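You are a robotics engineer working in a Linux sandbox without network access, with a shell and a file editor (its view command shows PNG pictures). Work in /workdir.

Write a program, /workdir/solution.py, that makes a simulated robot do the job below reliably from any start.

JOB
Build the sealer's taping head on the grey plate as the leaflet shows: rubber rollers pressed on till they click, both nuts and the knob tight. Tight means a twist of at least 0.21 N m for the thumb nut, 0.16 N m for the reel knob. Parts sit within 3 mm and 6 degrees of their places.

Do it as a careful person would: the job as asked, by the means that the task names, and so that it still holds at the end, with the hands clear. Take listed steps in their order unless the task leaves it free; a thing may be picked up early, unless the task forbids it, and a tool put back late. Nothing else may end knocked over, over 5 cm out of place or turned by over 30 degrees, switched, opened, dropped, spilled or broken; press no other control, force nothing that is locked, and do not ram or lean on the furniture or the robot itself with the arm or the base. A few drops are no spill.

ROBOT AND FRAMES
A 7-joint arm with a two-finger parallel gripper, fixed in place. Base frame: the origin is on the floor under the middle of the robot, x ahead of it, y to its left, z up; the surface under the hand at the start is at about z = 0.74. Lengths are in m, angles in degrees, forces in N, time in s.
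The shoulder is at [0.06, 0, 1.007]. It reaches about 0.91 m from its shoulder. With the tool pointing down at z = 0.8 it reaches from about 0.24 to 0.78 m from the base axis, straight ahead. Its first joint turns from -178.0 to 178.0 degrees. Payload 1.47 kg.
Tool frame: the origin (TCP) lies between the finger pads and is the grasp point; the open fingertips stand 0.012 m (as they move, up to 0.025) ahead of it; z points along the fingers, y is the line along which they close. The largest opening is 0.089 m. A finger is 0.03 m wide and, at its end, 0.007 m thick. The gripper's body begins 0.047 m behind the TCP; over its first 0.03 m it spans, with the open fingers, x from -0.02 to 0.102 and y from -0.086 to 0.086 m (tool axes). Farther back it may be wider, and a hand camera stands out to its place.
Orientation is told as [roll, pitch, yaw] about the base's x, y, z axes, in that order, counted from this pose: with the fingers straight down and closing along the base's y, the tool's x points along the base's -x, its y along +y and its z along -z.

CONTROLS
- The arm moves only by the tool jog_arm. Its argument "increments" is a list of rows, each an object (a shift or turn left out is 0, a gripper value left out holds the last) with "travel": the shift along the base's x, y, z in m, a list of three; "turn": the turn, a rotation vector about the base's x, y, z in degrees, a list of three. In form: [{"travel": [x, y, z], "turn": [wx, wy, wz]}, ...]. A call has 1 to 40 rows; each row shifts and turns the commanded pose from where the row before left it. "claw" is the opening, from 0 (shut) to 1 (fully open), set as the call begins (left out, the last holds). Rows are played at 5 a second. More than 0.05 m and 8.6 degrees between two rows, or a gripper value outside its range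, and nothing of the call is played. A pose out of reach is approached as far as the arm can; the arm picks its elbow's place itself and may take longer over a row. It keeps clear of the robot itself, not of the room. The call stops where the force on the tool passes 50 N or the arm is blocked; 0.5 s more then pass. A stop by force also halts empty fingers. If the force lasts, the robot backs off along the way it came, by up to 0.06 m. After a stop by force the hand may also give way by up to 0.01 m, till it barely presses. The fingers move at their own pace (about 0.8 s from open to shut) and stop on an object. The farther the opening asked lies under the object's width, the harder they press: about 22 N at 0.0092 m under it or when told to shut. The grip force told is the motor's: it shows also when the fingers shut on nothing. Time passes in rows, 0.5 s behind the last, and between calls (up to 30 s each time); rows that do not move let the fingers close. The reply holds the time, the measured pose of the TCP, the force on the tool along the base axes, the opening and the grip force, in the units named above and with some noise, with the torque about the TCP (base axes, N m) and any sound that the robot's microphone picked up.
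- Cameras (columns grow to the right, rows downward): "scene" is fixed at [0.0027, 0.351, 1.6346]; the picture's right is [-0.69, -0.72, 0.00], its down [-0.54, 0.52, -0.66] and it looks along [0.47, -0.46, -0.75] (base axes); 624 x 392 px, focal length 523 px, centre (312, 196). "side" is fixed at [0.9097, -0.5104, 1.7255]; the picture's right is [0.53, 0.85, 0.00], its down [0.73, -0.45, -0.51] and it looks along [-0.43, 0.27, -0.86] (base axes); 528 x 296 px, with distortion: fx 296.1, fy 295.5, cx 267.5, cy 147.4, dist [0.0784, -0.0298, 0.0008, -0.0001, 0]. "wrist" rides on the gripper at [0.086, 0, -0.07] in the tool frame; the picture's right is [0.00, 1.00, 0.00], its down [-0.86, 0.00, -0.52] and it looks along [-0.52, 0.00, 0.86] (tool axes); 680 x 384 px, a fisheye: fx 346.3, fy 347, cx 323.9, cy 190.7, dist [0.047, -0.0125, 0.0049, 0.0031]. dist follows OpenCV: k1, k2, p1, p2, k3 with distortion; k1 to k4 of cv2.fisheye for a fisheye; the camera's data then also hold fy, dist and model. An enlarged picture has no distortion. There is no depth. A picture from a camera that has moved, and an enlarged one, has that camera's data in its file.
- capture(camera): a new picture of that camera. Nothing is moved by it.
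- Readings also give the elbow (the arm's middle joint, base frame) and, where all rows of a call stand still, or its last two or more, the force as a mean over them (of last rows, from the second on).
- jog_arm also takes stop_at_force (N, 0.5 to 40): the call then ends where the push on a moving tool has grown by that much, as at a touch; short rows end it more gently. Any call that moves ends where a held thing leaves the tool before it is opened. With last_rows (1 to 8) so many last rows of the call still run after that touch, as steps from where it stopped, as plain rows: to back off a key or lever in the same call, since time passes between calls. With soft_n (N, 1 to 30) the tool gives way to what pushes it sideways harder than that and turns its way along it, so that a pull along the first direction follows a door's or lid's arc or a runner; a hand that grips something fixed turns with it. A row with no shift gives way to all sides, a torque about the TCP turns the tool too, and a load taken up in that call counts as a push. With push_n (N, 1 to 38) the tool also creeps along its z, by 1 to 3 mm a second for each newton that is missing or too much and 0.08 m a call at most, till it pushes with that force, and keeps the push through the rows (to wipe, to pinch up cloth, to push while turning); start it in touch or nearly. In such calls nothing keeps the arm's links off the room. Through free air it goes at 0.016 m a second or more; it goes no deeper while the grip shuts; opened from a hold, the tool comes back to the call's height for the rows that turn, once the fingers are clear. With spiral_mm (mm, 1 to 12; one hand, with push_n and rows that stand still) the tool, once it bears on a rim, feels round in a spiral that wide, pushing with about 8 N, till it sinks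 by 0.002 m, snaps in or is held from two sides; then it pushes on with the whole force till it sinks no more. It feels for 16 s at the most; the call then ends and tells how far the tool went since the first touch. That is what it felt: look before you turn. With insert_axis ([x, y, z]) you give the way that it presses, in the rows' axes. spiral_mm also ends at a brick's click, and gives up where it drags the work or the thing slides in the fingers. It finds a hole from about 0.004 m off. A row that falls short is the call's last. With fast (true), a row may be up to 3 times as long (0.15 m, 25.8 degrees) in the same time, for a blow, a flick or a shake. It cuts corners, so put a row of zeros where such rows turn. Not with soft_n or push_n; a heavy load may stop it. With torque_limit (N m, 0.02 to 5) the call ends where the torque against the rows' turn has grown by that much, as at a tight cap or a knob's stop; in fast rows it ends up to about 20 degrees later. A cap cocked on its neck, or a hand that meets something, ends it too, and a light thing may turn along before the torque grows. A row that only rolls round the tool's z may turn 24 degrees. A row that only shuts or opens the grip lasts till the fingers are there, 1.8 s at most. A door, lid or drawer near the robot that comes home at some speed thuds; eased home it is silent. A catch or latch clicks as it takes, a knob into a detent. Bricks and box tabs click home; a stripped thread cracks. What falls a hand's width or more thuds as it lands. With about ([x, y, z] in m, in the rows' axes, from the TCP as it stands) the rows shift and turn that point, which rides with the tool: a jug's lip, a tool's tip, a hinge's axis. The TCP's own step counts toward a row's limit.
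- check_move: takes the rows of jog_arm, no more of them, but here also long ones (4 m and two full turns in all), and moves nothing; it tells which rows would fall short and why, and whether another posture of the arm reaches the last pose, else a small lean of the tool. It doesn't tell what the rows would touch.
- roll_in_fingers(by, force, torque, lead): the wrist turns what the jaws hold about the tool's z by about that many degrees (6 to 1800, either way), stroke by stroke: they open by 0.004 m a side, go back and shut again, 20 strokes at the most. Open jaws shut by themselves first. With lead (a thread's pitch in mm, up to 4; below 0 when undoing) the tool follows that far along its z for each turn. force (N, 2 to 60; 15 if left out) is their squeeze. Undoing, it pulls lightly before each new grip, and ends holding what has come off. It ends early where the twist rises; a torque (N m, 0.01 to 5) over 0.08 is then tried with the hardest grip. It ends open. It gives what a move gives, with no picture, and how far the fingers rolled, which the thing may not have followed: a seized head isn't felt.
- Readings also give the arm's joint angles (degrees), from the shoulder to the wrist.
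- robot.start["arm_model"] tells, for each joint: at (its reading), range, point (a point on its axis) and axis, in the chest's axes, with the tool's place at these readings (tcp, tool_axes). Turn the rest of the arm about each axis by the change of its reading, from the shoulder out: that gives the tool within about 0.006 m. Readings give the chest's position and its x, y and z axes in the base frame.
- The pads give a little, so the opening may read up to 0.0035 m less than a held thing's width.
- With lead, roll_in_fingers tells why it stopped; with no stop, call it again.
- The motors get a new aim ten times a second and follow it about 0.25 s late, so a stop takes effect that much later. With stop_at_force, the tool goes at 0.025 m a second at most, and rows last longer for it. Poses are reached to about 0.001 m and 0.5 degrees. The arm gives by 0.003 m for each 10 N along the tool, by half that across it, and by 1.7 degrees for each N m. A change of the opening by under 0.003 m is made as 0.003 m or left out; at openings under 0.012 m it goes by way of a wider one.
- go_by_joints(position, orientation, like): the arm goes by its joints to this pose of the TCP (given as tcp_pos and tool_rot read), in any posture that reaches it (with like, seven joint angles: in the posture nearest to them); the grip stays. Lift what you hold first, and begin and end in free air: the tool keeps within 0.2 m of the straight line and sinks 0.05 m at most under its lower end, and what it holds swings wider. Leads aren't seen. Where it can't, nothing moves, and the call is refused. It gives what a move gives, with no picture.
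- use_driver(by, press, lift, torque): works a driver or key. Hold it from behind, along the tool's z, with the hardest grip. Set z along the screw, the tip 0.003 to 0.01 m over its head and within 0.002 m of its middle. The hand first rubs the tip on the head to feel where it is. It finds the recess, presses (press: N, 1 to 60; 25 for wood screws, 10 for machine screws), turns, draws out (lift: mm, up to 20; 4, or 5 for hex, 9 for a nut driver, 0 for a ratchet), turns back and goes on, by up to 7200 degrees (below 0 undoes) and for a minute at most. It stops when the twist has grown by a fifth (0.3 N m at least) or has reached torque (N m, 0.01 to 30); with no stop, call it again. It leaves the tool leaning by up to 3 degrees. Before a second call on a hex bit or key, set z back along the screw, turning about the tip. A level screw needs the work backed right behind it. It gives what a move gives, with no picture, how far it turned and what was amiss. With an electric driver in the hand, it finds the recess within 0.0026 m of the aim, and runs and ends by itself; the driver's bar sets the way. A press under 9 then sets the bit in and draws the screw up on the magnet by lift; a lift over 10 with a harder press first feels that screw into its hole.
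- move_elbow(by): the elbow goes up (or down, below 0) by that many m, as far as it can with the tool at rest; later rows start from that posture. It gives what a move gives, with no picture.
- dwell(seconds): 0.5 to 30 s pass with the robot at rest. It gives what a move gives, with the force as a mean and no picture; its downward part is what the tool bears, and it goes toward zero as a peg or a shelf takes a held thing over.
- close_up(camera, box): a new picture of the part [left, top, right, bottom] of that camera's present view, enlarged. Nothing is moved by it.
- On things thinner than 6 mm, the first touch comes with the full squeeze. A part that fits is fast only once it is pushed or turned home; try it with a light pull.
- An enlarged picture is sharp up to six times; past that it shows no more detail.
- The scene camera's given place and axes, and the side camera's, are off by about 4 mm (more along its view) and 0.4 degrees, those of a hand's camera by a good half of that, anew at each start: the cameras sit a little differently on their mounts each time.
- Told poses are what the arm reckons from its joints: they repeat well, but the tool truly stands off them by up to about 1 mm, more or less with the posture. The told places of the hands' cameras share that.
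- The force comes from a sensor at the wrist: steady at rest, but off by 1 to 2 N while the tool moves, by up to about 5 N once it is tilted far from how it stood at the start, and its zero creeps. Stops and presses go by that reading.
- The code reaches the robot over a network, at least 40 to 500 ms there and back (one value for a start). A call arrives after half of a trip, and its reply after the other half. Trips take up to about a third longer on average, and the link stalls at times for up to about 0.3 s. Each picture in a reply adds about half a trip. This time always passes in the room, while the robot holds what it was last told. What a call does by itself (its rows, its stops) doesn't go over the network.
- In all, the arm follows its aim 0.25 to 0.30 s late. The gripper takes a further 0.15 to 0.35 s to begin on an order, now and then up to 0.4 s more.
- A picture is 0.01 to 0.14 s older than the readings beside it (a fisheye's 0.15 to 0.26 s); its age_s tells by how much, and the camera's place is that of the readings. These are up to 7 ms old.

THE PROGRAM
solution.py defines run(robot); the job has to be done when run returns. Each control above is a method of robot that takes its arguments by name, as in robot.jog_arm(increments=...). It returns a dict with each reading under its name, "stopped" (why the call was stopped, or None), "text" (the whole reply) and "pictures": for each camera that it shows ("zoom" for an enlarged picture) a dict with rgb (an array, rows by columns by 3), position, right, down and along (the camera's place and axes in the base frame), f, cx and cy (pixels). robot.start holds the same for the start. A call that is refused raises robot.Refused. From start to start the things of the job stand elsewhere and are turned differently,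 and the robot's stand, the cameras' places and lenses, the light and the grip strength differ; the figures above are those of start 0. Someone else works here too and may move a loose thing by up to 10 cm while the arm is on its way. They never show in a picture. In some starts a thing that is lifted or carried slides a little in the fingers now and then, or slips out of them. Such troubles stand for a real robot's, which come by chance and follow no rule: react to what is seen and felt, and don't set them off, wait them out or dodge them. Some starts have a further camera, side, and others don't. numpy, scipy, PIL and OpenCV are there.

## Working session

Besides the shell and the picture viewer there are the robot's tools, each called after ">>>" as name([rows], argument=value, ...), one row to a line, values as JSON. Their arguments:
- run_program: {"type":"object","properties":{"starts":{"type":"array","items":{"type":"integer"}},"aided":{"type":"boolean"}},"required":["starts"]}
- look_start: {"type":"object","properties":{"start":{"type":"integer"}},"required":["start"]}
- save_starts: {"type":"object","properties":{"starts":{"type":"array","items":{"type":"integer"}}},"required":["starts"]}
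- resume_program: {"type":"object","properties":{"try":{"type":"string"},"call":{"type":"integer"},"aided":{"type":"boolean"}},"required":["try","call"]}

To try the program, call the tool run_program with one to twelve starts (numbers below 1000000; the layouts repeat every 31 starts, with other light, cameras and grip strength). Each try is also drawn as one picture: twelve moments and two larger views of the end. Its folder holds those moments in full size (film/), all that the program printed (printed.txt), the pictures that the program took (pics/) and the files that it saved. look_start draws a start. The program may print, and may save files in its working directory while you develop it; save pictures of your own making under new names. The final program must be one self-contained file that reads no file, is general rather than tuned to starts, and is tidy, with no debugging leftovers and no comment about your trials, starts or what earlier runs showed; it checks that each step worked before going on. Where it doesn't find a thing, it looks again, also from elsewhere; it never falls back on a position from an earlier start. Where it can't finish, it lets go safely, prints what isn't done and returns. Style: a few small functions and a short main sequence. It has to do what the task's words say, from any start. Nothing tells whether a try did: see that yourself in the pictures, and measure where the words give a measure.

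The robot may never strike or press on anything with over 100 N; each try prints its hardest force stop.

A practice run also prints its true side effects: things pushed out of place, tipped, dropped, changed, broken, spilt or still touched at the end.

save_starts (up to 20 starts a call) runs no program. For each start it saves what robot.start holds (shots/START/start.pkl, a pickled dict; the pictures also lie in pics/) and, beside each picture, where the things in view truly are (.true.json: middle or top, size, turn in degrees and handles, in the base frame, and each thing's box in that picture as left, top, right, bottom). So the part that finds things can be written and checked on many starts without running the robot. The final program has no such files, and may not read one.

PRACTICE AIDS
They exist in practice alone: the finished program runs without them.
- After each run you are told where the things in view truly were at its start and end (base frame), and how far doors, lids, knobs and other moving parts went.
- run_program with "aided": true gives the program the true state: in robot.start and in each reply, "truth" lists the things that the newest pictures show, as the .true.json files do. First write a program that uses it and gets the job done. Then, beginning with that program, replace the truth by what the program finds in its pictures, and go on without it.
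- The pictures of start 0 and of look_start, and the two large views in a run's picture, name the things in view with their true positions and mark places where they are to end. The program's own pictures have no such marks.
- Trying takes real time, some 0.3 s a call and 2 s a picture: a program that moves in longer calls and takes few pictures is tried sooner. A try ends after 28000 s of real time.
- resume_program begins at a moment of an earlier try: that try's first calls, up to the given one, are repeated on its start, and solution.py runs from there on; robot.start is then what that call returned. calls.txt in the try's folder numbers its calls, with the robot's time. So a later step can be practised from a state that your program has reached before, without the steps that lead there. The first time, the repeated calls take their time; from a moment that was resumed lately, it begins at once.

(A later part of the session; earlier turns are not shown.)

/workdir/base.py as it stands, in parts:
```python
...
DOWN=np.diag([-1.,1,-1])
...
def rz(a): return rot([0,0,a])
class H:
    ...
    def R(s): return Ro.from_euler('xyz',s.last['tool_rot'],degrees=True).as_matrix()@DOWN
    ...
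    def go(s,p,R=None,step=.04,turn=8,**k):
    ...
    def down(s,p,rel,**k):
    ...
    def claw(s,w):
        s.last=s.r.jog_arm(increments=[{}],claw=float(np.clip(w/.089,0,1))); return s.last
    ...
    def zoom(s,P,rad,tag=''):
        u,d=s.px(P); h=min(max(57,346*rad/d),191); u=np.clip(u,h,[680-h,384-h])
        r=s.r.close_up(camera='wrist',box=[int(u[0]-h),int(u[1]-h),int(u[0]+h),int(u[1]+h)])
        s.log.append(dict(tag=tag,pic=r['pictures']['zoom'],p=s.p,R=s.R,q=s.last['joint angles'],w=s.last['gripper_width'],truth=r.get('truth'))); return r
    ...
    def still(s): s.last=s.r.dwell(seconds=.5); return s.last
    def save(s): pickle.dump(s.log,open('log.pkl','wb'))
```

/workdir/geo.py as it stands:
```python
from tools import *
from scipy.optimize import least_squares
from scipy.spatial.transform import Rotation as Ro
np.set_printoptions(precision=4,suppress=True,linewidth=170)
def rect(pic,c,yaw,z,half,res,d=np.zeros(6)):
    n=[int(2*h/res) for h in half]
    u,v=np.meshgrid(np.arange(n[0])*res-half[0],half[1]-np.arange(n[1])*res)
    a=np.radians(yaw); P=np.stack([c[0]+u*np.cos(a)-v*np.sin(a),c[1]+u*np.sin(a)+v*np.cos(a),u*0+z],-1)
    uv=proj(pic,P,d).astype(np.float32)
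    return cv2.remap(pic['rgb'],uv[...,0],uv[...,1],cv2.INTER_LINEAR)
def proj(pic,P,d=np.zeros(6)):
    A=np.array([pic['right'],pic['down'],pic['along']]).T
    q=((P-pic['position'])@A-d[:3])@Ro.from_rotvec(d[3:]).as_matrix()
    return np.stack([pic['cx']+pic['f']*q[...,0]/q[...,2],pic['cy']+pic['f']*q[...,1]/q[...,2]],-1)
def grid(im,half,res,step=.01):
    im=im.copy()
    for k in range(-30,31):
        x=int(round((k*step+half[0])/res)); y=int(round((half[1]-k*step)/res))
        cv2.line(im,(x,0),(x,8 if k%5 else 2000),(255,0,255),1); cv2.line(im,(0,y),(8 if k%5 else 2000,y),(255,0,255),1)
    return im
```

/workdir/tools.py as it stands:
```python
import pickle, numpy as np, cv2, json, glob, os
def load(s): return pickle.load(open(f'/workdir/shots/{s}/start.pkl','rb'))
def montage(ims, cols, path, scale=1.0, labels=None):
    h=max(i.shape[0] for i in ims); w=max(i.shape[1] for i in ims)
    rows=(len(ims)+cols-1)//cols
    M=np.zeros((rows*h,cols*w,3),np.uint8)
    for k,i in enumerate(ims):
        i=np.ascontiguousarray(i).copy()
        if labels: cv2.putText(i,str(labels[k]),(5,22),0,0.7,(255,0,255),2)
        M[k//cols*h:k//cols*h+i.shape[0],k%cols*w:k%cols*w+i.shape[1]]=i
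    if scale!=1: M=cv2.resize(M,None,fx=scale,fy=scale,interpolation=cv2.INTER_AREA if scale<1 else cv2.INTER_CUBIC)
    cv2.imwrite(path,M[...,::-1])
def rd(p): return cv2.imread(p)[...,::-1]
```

View /workdir/tmp/a.png

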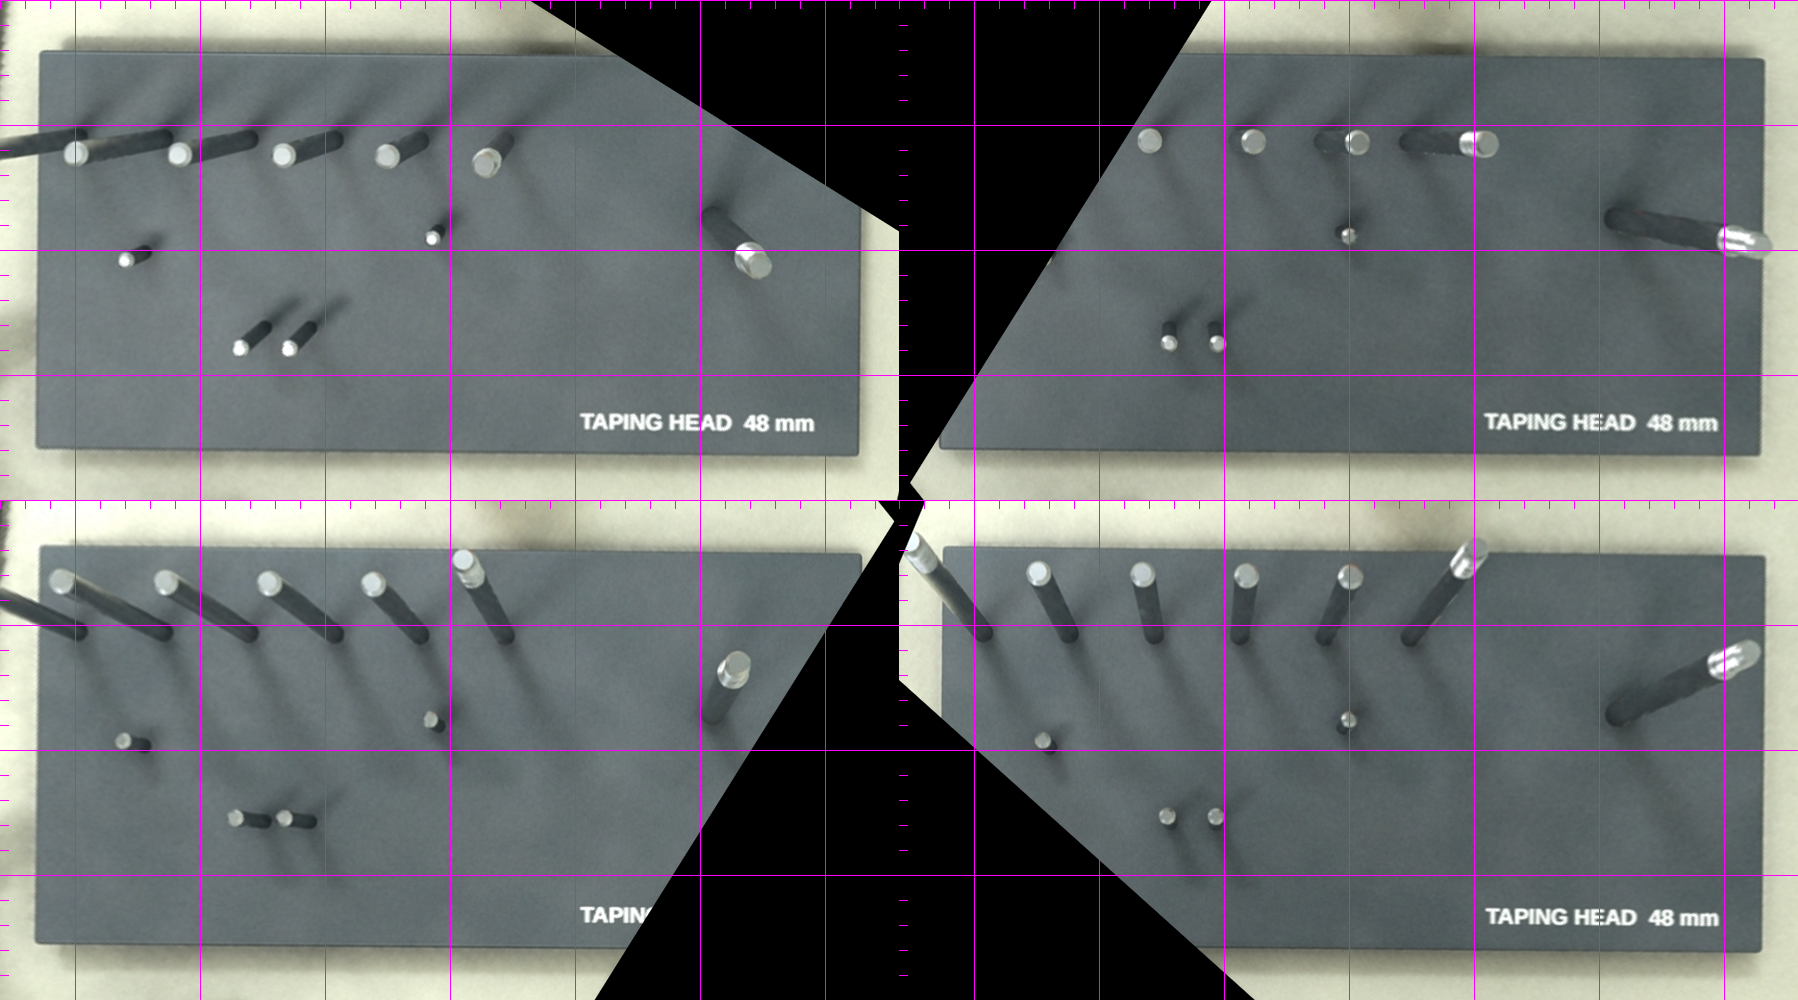

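```bash
cd /workdir; cat base.py > solution.py; cat >> solution.py <<'E'
def run(robot):
    h=H(robot); T=robot.start['truth']
    h.down([.45,-.2,1.02],0)
    pl=np.array(T[0]['centre']); Rp=rz(-84.4)
    for xy,rad in (((-.11,.025),.075),((-.03,.02),.075),((.08,.02),.075)):
        c=pl+Rp@[*xy,0]
        for rel in (-135,-45,45,135):
            h.down([c[0],c[1],.93],rel); h.still(); h.zoom(c,rad,'plate')
    for i in (1,2,8,9):
        t=T[i]; c=np.array(t['centre'])
        for rel in (-160,0,160):
            h.down([c[0],c[1],.87],rel); h.still(); h.zoom(c,max(t['size'])*.65,t['name'])
    h.down([.45,-.5,.9],0)
    c=np.array(T[10]['centre']); 
    for rel in (-90,0,90):
        h.down([.42,-.6,.9],rel); h.still(); h.zoom(c,.08,'tape')
    h.down([.55,-.33,.9],90)
    for w in (.089,.05,.02,.0):
        h.claw(w); h.still(); h.zoom(h.p+h.R@[0,0,.03],.06,'finger')
    h.claw(.089)
    def show(t): print(t,h.last['clock'],h.last['tcp_pos'],h.last['tool_rot'],h.last['force'])
    show('a')
    for k in range(4):
        h.last=robot.jog_arm(increments=[{'travel':[.0002,0,0],'turn':[0,0,.1]}]); show('small')
    h.still(); show('still')
    for k in range(3):
        h.last=robot.jog_arm(increments=[{}]); show('zero')
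    for k in range(3):
        h.go([.5,-.25,.86],rz(-120)@DOWN); show('go')
    h.still(); show('still')
    h.go([.5,-.25,.83],rz(-120)@DOWN); show('down')
    h.still(); show('still')
    print(robot.check_move(increments=[{'travel':[.1,0,0]},{'travel':[.3,0,0]}]))
    h.save()
E
cat > v_core.py <<'E'
import numpy as np
import cv2
from collections import namedtuple
from scipy.spatial.transform import Rotation

MM = 0.001
Solid = namedtuple('Solid', 'kind x y a b z0 z1')


def cyl(x, y, radius, z0, z1, kind='cyl'):
    return Solid(kind, *(MM * np.array([x, y, radius, radius, z0, z1])))


def hole(x, y, radius, z0, z1):
    return cyl(x, y, radius, z0, z1, 'hole')


def box(x0, x1, y0, y1, z0, z1):
    return Solid('box', *(MM * np.array([(x0 + x1) / 2, (y0 + y1) / 2, abs(x1 - x0) / 2, abs(y1 - y0) / 2, z0, z1])))


def pose(shift=(0, 0, 0), turn=(0, 0, 0)):
    """A 4x4 pose from a shift (m) and a rotation vector (degrees)."""
    T = np.eye(4)
    T[:3, :3] = Rotation.from_rotvec(np.array(turn, float), degrees=True).as_matrix()
    T[:3, 3] = shift
    return T


inv = np.linalg.inv


def apply(T, points):
    return np.asarray(points) @ T[:3, :3].T + T[:3, 3]


def hidden(points, eye, solids, margin=-0.3 * MM):
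    """Which points have one of the solids between them and the eye."""
    ray = eye - points + 1e-9
    result = np.zeros(len(points), bool)
    for s in solids:
        if s.kind == 'hole':
            continue
        start = points - [s.x, s.y, (s.z0 + s.z1) / 2]
        half = np.array([s.a, s.b, (s.z1 - s.z0) / 2]) + margin
        ends = np.array([(-half - start) / ray, (half - start) / ray])
        enter, leave = ends.min(0).max(1), ends.max(0).min(1)
        if s.kind == 'cyl':
            speed = (ray[:, :2] ** 2).sum(1)
            middle = -(start[:, :2] * ray[:, :2]).sum(1) / speed
            square = middle ** 2 - ((start[:, :2] ** 2).sum(1) - half[0] ** 2) / speed
            chord = np.sqrt(np.maximum(square, 0))
            enter, leave = np.maximum(enter, middle - chord), np.minimum(leave, middle + chord)
        result |= np.maximum(enter, 0) < np.minimum(leave, 1)
    return result


def line(a, b, step):
    a, b = np.array(a), np.array(b)
    length = np.linalg.norm(b - a)
    t = np.linspace(0, 1, int(length / step + 0.437) + 2)[1:-1, None]
    return np.hstack([a + t * (b - a), 0 * t + (b - a) / length])


def circle(s, z, step):
    t = np.linspace(0, 2 * np.pi, max(12, int(2 * np.pi * s.a / step)), endpoint=False)
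    return np.column_stack([s.x + s.a * np.cos(t), s.y + s.a * np.sin(t), z + 0 * t, -np.sin(t), np.cos(t), 0 * t])


def all_edges(solids, eye, step):
    found = []
    for s in solids:
        if s.kind == 'box':
            corners = [(s.x + i * s.a, s.y + j * s.b) for i, j in ((-1, -1), (1, -1), (1, 1), (-1, 1))]
            for a, b in zip(corners, corners[1:] + corners[:1]):
                found += [line((*a, z), (*b, z), step) for z in (s.z0, s.z1)]
                found.append(line((*a, s.z0), (*a, s.z1), step))
            continue
        found += [circle(s, z, step / 2 if s.kind == 'hole' else step) for z in (s.z0, s.z1)]
        distance = np.hypot(eye[0] - s.x, eye[1] - s.y)
        if s.kind == 'cyl' and distance > 1.5 * s.a:
            for side in (-1, 1):
                t = np.arctan2(eye[1] - s.y, eye[0] - s.x) + side * np.arccos(s.a / distance)
                rim = (s.x + s.a * np.cos(t), s.y + s.a * np.sin(t))
                found.append(line((*rim, s.z0), (*rim, s.z1), step))
    return np.vstack(found)


def edges(solids, eye, step):
    """Points and tangents of the edges and outlines that the eye sees, in the solids' own frame."""
    found = all_edges(solids, eye, step)
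    found = found[~hidden(found[:, :3], eye, solids)]
    return found[:, :3], found[:, 3:]
E
python3 - <<'E'
from tools import *
for s in range(20):
    T={}
    for f in glob.glob(f'shots/{s}/pics/*.true.json'):
        for t in json.load(open(f))['things']: T[(t['name'],tuple(t['centre']))]=t
    r=[(round(np.hypot(t['centre'][0]-.06,t['centre'][1]),3),t['name'][:9]) for t in T.values()]
    az=[np.degrees(np.arctan2(t['centre'][1],t['centre'][0]-.06)) for t in T.values()]
    print(s,[(float(a),b) for a,b in sorted(r)[::-1] if a>.69],'min',float(min(r)[0]),'az',round(min(az)),round(max(az)))
E
```

```text
0 [(0.805, 'thumb nut'), (0.746, 'parcel ta')] min 0.275 az -60 30
1 [(0.776, 'thumb nut'), (0.764, 'reel hub'), (0.694, 'reel knob')] min 0.379 az -3 90
2 [(0.77, 'parcel ta')] min 0.324 az -45 49
3 [(0.84, 'parcel ta'), (0.778, 'thumb nut')] min 0.267 az -63 37
4 [(0.807, 'parcel ta'), (0.749, 'reel knob')] min 0.3 az -63 35
5 [(0.876, 'parcel ta'), (0.831, 'reel knob'), (0.753, 'thumb nut'), (0.714, 'spacer tu'), (0.702, 'knurled r'), (0.698, 'rubber ro')] min 0.394 az -4 77
6 [(0.743, 'parcel ta')] min 0.221 az -65 53
7 [(0.785, 'parcel ta'), (0.741, 'spacer tu'), (0.739, 'wiping br'), (0.717, 'thumb nut')] min 0.334 az -9 87
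8 [(0.844, 'long swin'), (0.809, 'parcel ta'), (0.786, 'rubber ro'), (0.766, 'rubber ro'), (0.693, 'thumb nut')] min 0.392 az 2 86
9 [(0.827, 'thumb nut'), (0.759, 'reel hub'), (0.7, 'parcel ta')] min 0.287 az -12 80
10 [(0.824, 'parcel ta')] min 0.25 az -67 20
11 [(0.754, 'parcel ta'), (0.693, 'reel knob')] min 0.239 az -57 48
12 [(0.852, 'thumb nut'), (0.782, 'parcel ta')] min 0.269 az -59 32
13 [(0.779, 'parcel ta')] min 0.221 az -65 46
14 [(0.793, 'thumb nut'), (0.784, 'reel knob'), (0.757, 'long swin'), (0.694, 'reel hub')] min 0.344 az -12 80
15 [(0.871, 'parcel ta'), (0.818, 'thumb nut'), (0.737, 'reel hub'), (0.704, 'cover pla')] min 0.337 az -12 76
16 [(0.823, 'parcel ta'), (0.741, 'reel knob'), (0.732, 'thumb nut'), (0.709, 'reel hub')] min 0.335 az -15 83
17 [(0.856, 'parcel ta'), (0.729, 'thumb nut')] min 0.254 az -65 34
18 [(0.823, 'parcel ta'), (0.785, 'reel knob'), (0.698, 'rubber ro'), (0.695, 'thumb nut')] min 0.295 az -13 72
19 [(0.871, 'parcel ta'), (0.867, 'thumb nut')] min 0.298 az -9 89
```

>>> run_program(starts=[0], aided=true)

```text
start 0: the program ran to its end; ended at 222 s after 157 calls; force stops 0; side effects: none; picture: runs/008_start0/film.png
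truly, at the start (base frame, m): taping head plate middle [0.472, -0.201, 0.784], turned -84.0 degrees; long swing arm middle [0.645, 0.169, 0.77], turned 117.0 degrees; short swing arm middle [0.327, 0.064, 0.77], turned 162.0 degrees; knurled roller middle [0.387, -0.001, 0.767], turned 75.0 degrees; guide roller middle [0.673, 0.007, 0.767], turned 72.0 degrees; spacer tube middle [0.429, 0.073, 0.769], turned 41.0 degrees; spacer tube middle [0.652, -0.111, 0.769], turned 155.0 degrees; wiping brush middle [0.614, -0.204, 0.764], turned 73.0 degrees; cover plate middle [0.3, -0.297, 0.748], turned 98.0 degrees; reel hub middle [0.542, -0.453, 0.772], turned -61.0 degrees; parcel tape roll middle [0.43, -0.648, 0.764], turned -97.0 degrees; rubber roller middle [0.526, 0.266, 0.757], turned 131.0 degrees; rubber roller middle [0.322, -0.116, 0.757], turned -54.0 degrees; thumb nut middle [0.691, -0.5, 0.747], turned -18.0 degrees; thumb nut middle [0.357, -0.486, 0.747], turned -112.0 degrees; reel knob middle [0.416, -0.533, 0.75], turned 74.0 degrees
truly, at the end (base frame, m): taping head plate middle [0.472, -0.201, 0.784], turned -84.0 degrees; long swing arm middle [0.645, 0.169, 0.77], turned 117.0 degrees; short swing arm middle [0.327, 0.064, 0.77], turned 162.0 degrees; knurled roller middle [0.387, -0.001, 0.767], turned 75.0 degrees; guide roller middle [0.673, 0.007, 0.767], turned 72.0 degrees; spacer tube middle [0.429, 0.073, 0.769], turned 41.0 degrees; spacer tube middle [0.652, -0.111, 0.769], turned 155.0 degrees; wiping brush middle [0.614, -0.204, 0.764], turned 73.0 degrees; cover plate middle [0.3, -0.297, 0.748], turned 98.0 degrees; reel hub middle [0.542, -0.453, 0.772], turned -61.0 degrees; parcel tape roll middle [0.43, -0.648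, 0.764], turned -97.0 degrees; rubber roller middle [0.526, 0.266, 0.757], turned 131.0 degrees; rubber roller middle [0.322, -0.116, 0.757], turned -54.0 degrees; thumb nut middle [0.691, -0.5, 0.747], turned -18.0 degrees; thumb nut middle [0.357, -0.486, 0.747], turned -112.0 degrees; reel knob middle [0.416, -0.533, 0.75], turned 74.0 degrees
ure reaches the last pose from here)', 'would fall short': 'row 2 (row 2: the arm is stretched; short by 0.164 m and 0.0 degrees; no clear posture reaches the last pose from here)', 'truth': [{'name': 'taping head plate', 'centre': [0.472, -0.201, 0.784], 'size': [0.33, 0.16, 0.088], 'yaw': -84.0, 'tilt': 0, 'foot_top_z': [0.74, 0.828]}, {'name': 'long swing arm', 'centre': [0.645, 0.169, 0.77], 'size': [0.114, 0.022, 0.06], 'yaw': 117.0, 'tilt': 0, 'foot_top_z': [0.74, 0.8]}, {'name': 'short swing arm', 'centre': [0.327, 0.064, 0.77], 'size': [0.096, 0.022, 0.06], 'yaw': 162.0, 'tilt': 0, 'foot_top_z': [0.74, 0.8]}, {'name': 'knurled roller', 'centre': [0.387, -0.001, 0.767], 'size': [0.022, 0.022, 0.055], 'yaw': 75.0, 'tilt': 0, 'foot_top_z': [0.74, 0.795]}, {'name': 'guide roller', 'centre': [0.673, 0.007, 0.767], 'size': [0.019, 0.019, 0.055], 'yaw': 72.0, 'tilt': 0, 'foot_top_z': [0.74, 0.795]}, {'name': 'spacer tube', 'centre': [0.429, 0.073, 0.769], 'size': [0.016, 0.016, 0.058], 'yaw': 41.0, 'tilt': 0, 'foot_top_z': [0.74, 0.798]}, {'name': 'spacer tube', 'centre': [0.652, -0.111, 0.769], 'size': [0.016, 0.016, 0.058], 'yaw': 155.0, 'tilt': 0, 'foot_top_z': [0.74, 0.798]}, {'name': 'wiping brush', 'centre': [0.614, -0.204, 0.764], 'size': [0.034, 0.034, 0.048], 'yaw': 73.0, 'tilt': 0, 'foot_top_z': [0.74, 0.788]}, {'name': 'cover plate', 'centre': [0.3, -0.297, 0.748], 'size': [0.198, 0.04, 0.016], 'yaw': 98.0, 'tilt':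 0, 'foot_top_z': [0.74, 0.756]}, {'name': 'reel hub', 'centre': [0.542, -0.453, 0.772], 'size': [0.092, 0.092, 0.064], 'yaw': -61.0, 'tilt': 0, 'foot_top_z': [0.74, 0.804]}, {'name': 'parcel tape roll', 'centre': [0.43, -0.648, 0.764], 'size': [0.108, 0.108, 0.048], 'yaw': -97.0, 'tilt': 0, 'foot_top_z': [0.74, 0.788]}, {'name': 'rubber roller', 'centre': [0.526, 0.266, 0.757], 'size': [0.034, 0.034, 0.05], 'yaw': 131.0, 'tilt': 90, 'foot_top_z': [0.74, 0.774]}, {'name': 'rubber roller', 'centre': [0.322, -0.116, 0.757], 'size': [0.034, 0.034, 0.05], 'yaw': -54.0, 'tilt': 90, 'foot_top_z': [0.74, 0.774]}, {'name': 'thumb nut', 'centre': [0.691, -0.5, 0.747], 'size': [0.028, 0.028, 0.015], 'yaw': -18.0, 'tilt': 0, 'foot_top_z': [0.74, 0.755]}, {'name': 'thumb nut', 'centre': [0.357, -0.486, 0.747], 'size': [0.028, 0.028, 0.015], 'yaw': -112.0, 'tilt': 0, 'foot_top_z': [0.74, 0.755]}, {'name': 'reel knob', 'centre': [0.416, -0.533, 0.75], 'size': [0.04, 0.04, 0.02], 'yaw': 74.0, 'tilt': 0, 'foot_top_z': [0.74, 0.76]}], 'pictures': {}}
```

```bash
cd /workdir; cut -c1-420 runs/008_start0/printed.txt; python3 - <<'E'
from geo import *
L=pickle.load(open('runs/008_start0/log.pkl','rb'))
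print([l['tag'] for l in L])
ims=[L[i]['pic']['rgb'] for i in (0,5,10,13,18,22,25,27,28,29,30,23)]
montage(ims,4,'tmp/a.png',0.7)
E
```

```text
a 210.2 [0.5497, -0.3295, 0.9] [0.0, -0.1, -124.0] [0.4, 0.1, 0.3]
small 211.0 [0.5497, -0.3295, 0.9] [0.0, -0.1, -124.0] [0.2, 0.1, 0.3]
small 211.8 [0.5497, -0.3295, 0.9] [0.0, -0.1, -124.0] [0.3, 0.2, 0.4]
small 212.5 [0.5497, -0.3295, 0.9] [0.0, -0.1, -123.5] [0.2, -0.1, 0.4]
small 213.3 [0.5508, -0.3306, 0.9001] [0.0, -0.1, -123.5] [0.3, -0.1, 0.4]
still 214.3 [0.5506, -0.3306, 0.8998] [0.0, -0.1, -123.5] [0.1, 0.0, 0.2]
zero 215.1 [0.5506, -0.3306, 0.8998] [0.0, -0.1, -123.5] [0.2, 0.1, 0.2]
zero 215.9 [0.5506, -0.3306, 0.8998] [0.0, -0.1, -123.5] [0.1, 0.0, 0.2]
zero 216.7 [0.5506, -0.3306, 0.8998] [0.0, -0.1, -123.5] [0.2, 0.1, 0.2]
go 218.0 [0.5002, -0.2491, 0.8601] [0.0, 0.0, -120.1] [0.3, 0.1, 0.3]
go 218.7 [0.4996, -0.2501, 0.8599] [-0.1, 0.0, -120.1] [0.4, 0.0, 0.0]
go 219.5 [0.4997, -0.2499, 0.86] [0.0, 0.0, -120.1] [0.4, 0.2, 0.0]
still 220.6 [0.4997, -0.25, 0.8599] [-0.1, 0.0, -120.1] [0.4, 0.2, 0.1]
down 221.3 [0.5007, -0.2506, 0.8302] [-0.1, 0.0, -119.6] [0.3, 0.3, -0.1]
still 222.4 [0.5005, -0.2503, 0.8302] [0.0, 0.0, -119.6] [0.6, 0.2, 0.4]
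{'stopped': None, 'text': 'would fall short: row 2 (row 2: the arm is stretched; short by 0.164 m and 0.0 degrees; no clear posture reaches the last pose from here)', 'would fall short': 'row 2 (row 2: the arm is stretched; short by 0.164 m and 0.0 degrees; no clear posture reaches the last pose from here)', 'truth': [{'name': 'taping head plate', 'centre': [0.472, -0.201, 0.784], 'size': [0.33, 0.16, 0.088], 'yaw': 
['plate', 'plate', 'plate', 'plate', 'plate', 'plate', 'plate', 'plate', 'plate', 'plate', 'plate', 'plate', 'long swing arm', 'long swing arm', 'long swing arm', 'short swing arm', 'short swing arm', 'short swing arm', 'cover plate', 'cover plate', 'cover plate', 'reel hub', 'reel hub', 'reel hub', 'tape', 'tape', 'tape', 'finger', 'finger', 'finger', 'finger']
```

View /workdir/tmp/a.png

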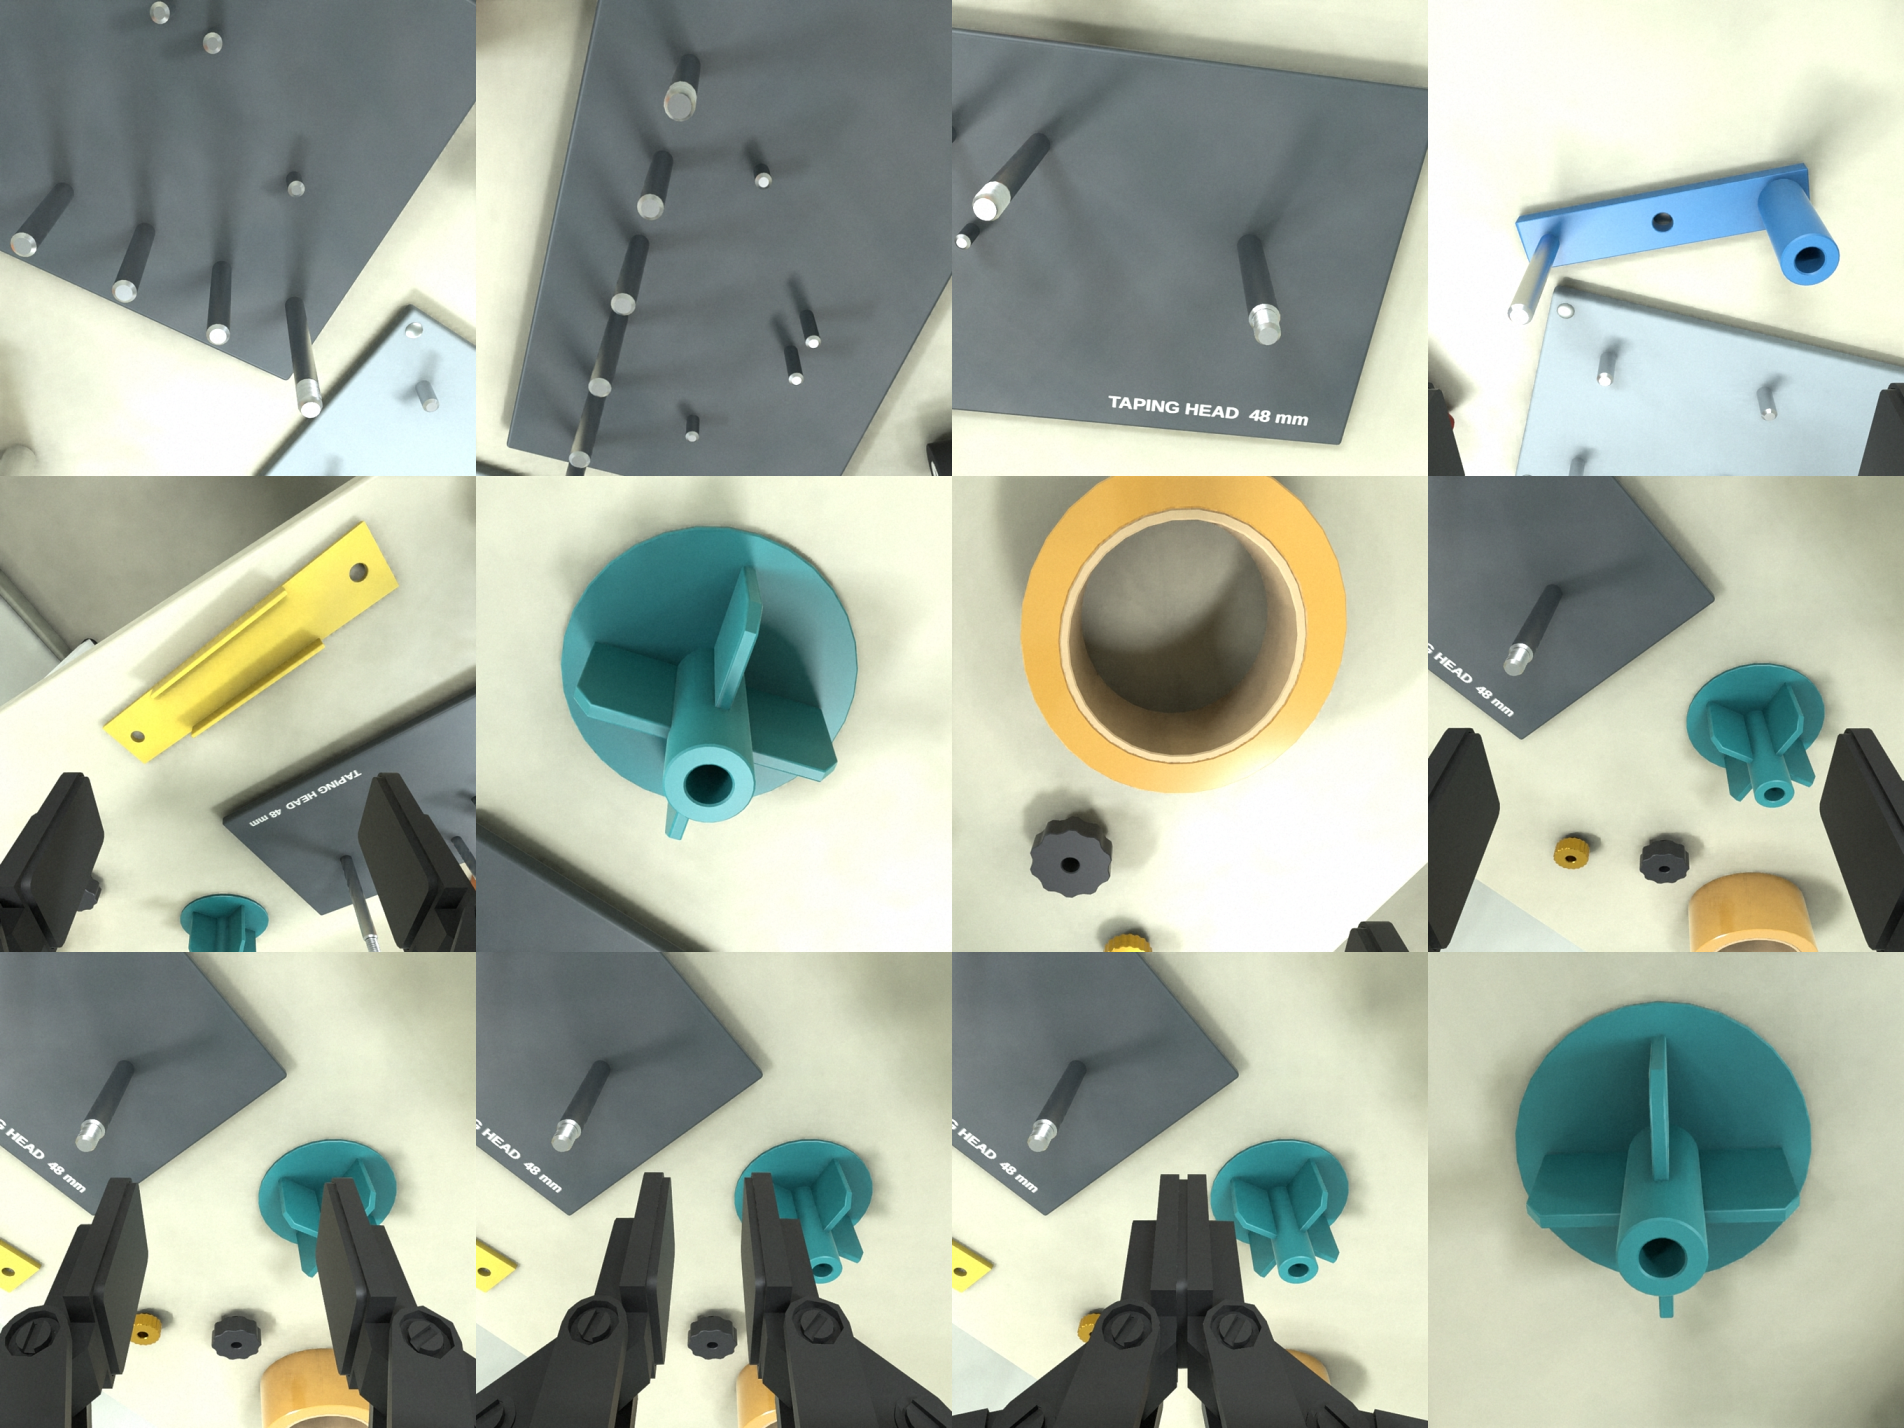

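```bash
cd /workdir; cat > v_fit.py <<'E'


def finger_reach(opening):
    """How far the fingertips stand ahead of the TCP at this opening."""
    return float(np.interp(opening, [0, 0.02, 0.04, 0.06, 0.075, 0.089], [0.025, 0.0248, 0.0234, 0.0202, 0.0166, 0.012]))


def finger_solids(opening):
    """The fingers and their links in the tool frame."""
    gap, tip = opening / 2 / MM, finger_reach(opening) / MM
    steps = [(15.5, 0, 7, -40, 0), (11, 0, 14, -40, -17), (16, 1, 25, -60, -36), (16, 10, 42, -75, -48)]
    return [box(-wide, wide, side * (gap + inner), side * (gap + outer), tip + back, tip + front)
            for wide, inner, outer, back, front in steps for side in (-1, 1)]


class View:
    """A picture of the hand camera, with the pose of the tool that carried it."""

    def __init__(self, picture, tool, opening):
        self.data, self.tool, self.fingers = picture, tool, finger_solids(opening)
        self.rgb = cv2.GaussianBlur(picture['rgb'].astype(np.float32), (0, 0), 0.8)
        self.slopes = np.dstack([cv2.Scharr(self.rgb, -1, *d, scale=1 / 32) for d in ((1, 0), (0, 1))])

    def inside(self, pixels, border=3):
        return ((pixels > border) & (pixels < np.array(self.rgb.shape[1::-1]) - 1 - border)).all(-1)


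def project(data, points):
    """Pixels of points given in the camera frame."""
    depth, off_axis = np.maximum(points[..., 2], 1e-3), np.hypot(points[..., 0], points[..., 1]) + 1e-9
    scale = 1 / depth
    if data.get('model') == 'fisheye':
        angle = np.arctan2(off_axis, depth)
        scale = angle * np.polyval([*data['dist'][::-1], 1], angle ** 2) / off_axis
    return points[..., :2] * scale[..., None] * [data['f'], data.get('fy', data['f'])] + [data['cx'], data['cy']]


def sample(image, pixels):
    pixels = pixels.astype(np.float32)
    return np.dstack([cv2.remap(image[..., i:i + 3], pixels, None, cv2.INTER_LINEAR)
                      for i in range(0, image.shape[2], 3)])


Matches = namedtuple('Matches', 'points normals pixels weights metres')


def match_edges(view, mount, solids, place, reach, step, others=()):
    """For the model's visible edge points, the best picture edge within reach along each normal."""
    to_camera = inv(view.tool @ mount) @ place
    eye = inv(to_camera)[:3, 3]
    points, tangents = edges(solids, eye, step)
    pixels = project(view.data, apply(to_camera, points))
    keep = view.inside(pixels) & ~hidden(points, eye, others, MM)
    keep &= ~hidden(apply(mount @ to_camera, points), mount[:3, 3], view.fingers, 0.7 * MM)
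    if not keep.any():
        return None
    points, pixels = points[keep], pixels[keep]
    along = project(view.data, apply(to_camera, points + 1e-4 * tangents[keep])) - pixels
    along /= np.linalg.norm(along, axis=1, keepdims=True) + 1e-9
    normals = along[:, ::-1] * [1, -1]
    metres = np.linalg.norm(points - eye, axis=1) / view.data['f']
    span = max(reach / np.median(metres), 2)
    offsets = np.arange(-int(span) - 1, int(span) + 2)
    track = pixels[:, None] + offsets[:, None] * normals[:, None]
    slopes = sum(sample(view.slopes, track + k * along[:, None]) for k in (-2, 0, 2)) / 3
    across, sideways = (np.linalg.norm(slopes[..., :3] * d[:, :1, None] + slopes[..., 3:] * d[:, 1:, None], axis=2)
                        for d in (normals, along))
    middle = across[:, 1:-1]
    peaks = (middle >= across[:, :-2]) & (middle > across[:, 2:]) & view.inside(track[:, 1:-1], 1)
    strength = np.maximum(across - 2.5 * sideways - 1, 0)[:, 1:-1] * peaks
    best = (np.sqrt(strength) * np.exp(-(offsets[1:-1] / span) ** 2)).argmax(1)
    rows = np.arange(len(points))
    a, b, c = (across[rows, best + k] for k in range(3))
    shift = offsets[best + 1] + np.clip((a - c) / (2 * (a + c - 2 * b) - 1e-6), -0.5, 0.5)
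    weights = strength[rows, best] / (strength[rows, best] + 6)
    return Matches(points, normals, pixels + shift[:, None] * normals, weights, metres)


def misses(view, mount, place, found):
    """How far (m) each matched edge lies from the model's."""
    pixels = project(view.data, apply(inv(view.tool @ mount) @ place, found.points))
    return ((pixels - found.pixels) * found.normals).sum(1) * found.metres
E
cat > dims.py <<'E'
from geo import *
exec(open('v_core.py').read()+open('v_fit.py').read())
def T_(R,p):
    T=np.eye(4); T[:3,:3]=R; T[:3,3]=p; return T
def campose(pic): return T_(np.array([pic['right'],pic['down'],pic['along']]).T,pic['position'])
def ortho(T):
    u,s,v=np.linalg.svd(T[:3,:3]); T=T.copy(); T[:3,:3]=u@v; return T
def mkviews(L):
    M0=ortho(np.mean([inv(T_(l['R'],l['p']))@campose(l['pic']) for l in L if l['tag']!='grip'],0))
    return M0,[View(l['pic'],ortho(campose(l['pic']))@inv(M0),l['w']) for l in L]
def draw(v,mount,solids,place,step=.001):
    im=v.data['rgb'].copy(); tc=inv(v.tool@mount)@place
    p,_=edges(solids,inv(tc)[:3,3],step); p=p[~hidden(apply(mount@tc,p),mount[:3,3],v.fingers,.0007)]
    for u in project(v.data,apply(tc,p)):
        if v.inside(u): cv2.circle(im,(int(u[0]*8),int(u[1]*8)),7,(255,0,255),-1,cv2.LINE_AA,3)
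    return im
def fitdims(views,M0,model,p0,place,sig,csig=0,reaches=(3,3,2,1.5,1,.7,.5,.5),step=.001,psig=1.5):
    names=list(p0); n=len(names); x=np.zeros(n+12); p0v=np.array([p0[k] for k in names],float)
    sg=np.r_[np.ones(n)*psig,sig,np.array([3,3,3,.3,.3,.3])*csig]+1e-6
    def un(x): return model(**dict(zip(names,p0v+x[:n]))),pose(x[n:n+3]*MM)@place@pose(turn=x[n+3:n+6]),M0@pose(x[n+6:n+9]*MM,x[n+9:])
    for r in reaches:
        S,P,M=un(x); J=[];E=[];W=[]
        for v in views:
            m=match_edges(v,M,S,P,r*MM,step)
            if m is None: continue
            eye=(inv(P)@v.tool@M)[:3,3]; A=all_edges(S,eye,step)[:,:3]
            from scipy.spatial import cKDTree
            idx=cKDTree(A).query(m.points)[1]
            e=misses(v,M,P,m)/MM; j=[]
            for k in range(len(x)):
                d=x.copy(); d[k]+=1e-5; S2,P2,M2=un(d); B=all_edges(S2,eye,step)[:,:3] if k<n else A
                if len(B)!=len(A): d[k]-=2e-5; S2,P2,M2=un(d); B=all_edges(S2,eye,step)[:,:3]
                j.append((misses(v,M2,P2,m._replace(points=B[idx]))/MM-e)/(d[k]-x[k]))
            J.append(np.array(j).T);E.append(e);W.append(m.weights)
        J=np.vstack(J);E=np.concatenate(E);W=np.concatenate(W); dx=np.zeros(len(x))
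        for it in range(8):
            w=W/(1+((E+J@dx)/(r/3))**2)**2/.5**2
            dx=-np.linalg.solve(J.T@(J*w[:,None])+np.diag(sg**-2),J.T@(w*E)+x/sg**2)
        x+=dx
    S,P,M=un(x)
    print({k:round(float(a),2) for k,a in zip(names,p0v+x[:n])}); print('  pos',P[:3,3],'yaw',round(np.degrees(np.arctan2(P[1,0],P[0,0])),2),'cam',x[n+6:],'med',np.median(abs(E[W>.3])).round(3))
    return S,P,M
E
python3 - <<'E'
from dims import *
L=pickle.load(open('runs/008_start0/log.pkl','rb'))+pickle.load(open('runs/007_start0/log.pkl','rb'))
M0,V=mkviews(L); print(M0)
pv=[v for v,l in zip(V,L) if l['tag']=='plate' and 'dist' not in l['pic']]
def plate(hx,hy,x1,x2,x3,x4,x5,x6,y,r,h,rs,hs,ax,ay,bx,by,ra,ha,cx,dx,cy,rc,hc,sx,sy,rsp,hsp,rt,t):
    return [box(-hx,hx,-hy,hy,0,t)]+[cyl(x,y,r,t,h) for x in (x2,x3,x4,x5)]+[cyl(x,y,rs,t,hs) for x in (x1,x6)]+[cyl(ax,ay,ra,t,ha),cyl(bx,by,ra,t,ha),cyl(cx,cy,rc,t,hc),cyl(dx,cy,rc,t,hc),cyl(sx,sy,rsp,t,hsp),cyl(sx,sy,rt,hsp,87)]
p0=dict(hx=165,hy=80,x1=-147,x2=-113,x3=-79,x4=-45,x5=-11,x6=23,y=45,r=4,h=60,rs=4,hs=82,ax=-121,ay=0,bx=-3,by=10,ra=3,ha=21,cx=-73,dx=-55,cy=-30,rc=3,hc=32,sx=105,sy=13,rsp=5,hsp=76,rt=4,t=8)
S,P,M=fitdims(pv,M0,plate,p0,pose([.472,-.201,.74],[0,0,-84.4]),[3,3,0,0,0,1],1,reaches=(4,4,3,3,2,2,1.5,1,.7,.7),step=.0015,psig=3)
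pickle.dump(M,open('tmp/M.pkl','wb'))
montage([draw(pv[i],M,S,P,.002) for i in (0,2,5,7,10,15)],3,'tmp/a.png',.9)
E
```

```text
[[-0.0016 -0.8559 -0.5171  0.0857]
 [ 1.     -0.0013 -0.0009  0.0001]
 [ 0.0001 -0.5171  0.8559 -0.0707]
 [ 0.      0.      0.      1.    ]]
{'hx': 164.84, 'hy': 79.92, 'x1': -147.53, 'x2': -113.6, 'x3': -79.71, 'x4': -45.72, 'x5': -11.75, 'x6': 22.24, 'y': 44.97, 'r': 3.91, 'h': 56.37, 'rs': 3.91, 'hs': 76.05, 'ax': -120.81, 'ay': -0.38, 'bx': -4.14, 'by': 8.81, 'ra': 2.93, 'ha': 14.04, 'cx': -72.72, 'dx': -54.75, 'cy': -29.9, 'rc': 2.91, 'hc': 24.14, 'sx': 105.21, 'sy': 15.03, 'rsp': 4.9, 'hsp': 64.19, 'rt': 4.94, 't': 0.01}
  pos [ 0.4717 -0.2014  0.74  ] yaw -84.46 cam [ 0.9008 -5.171   6.1469 -0.016  -0.0569 -0.1004] med 0.098
```

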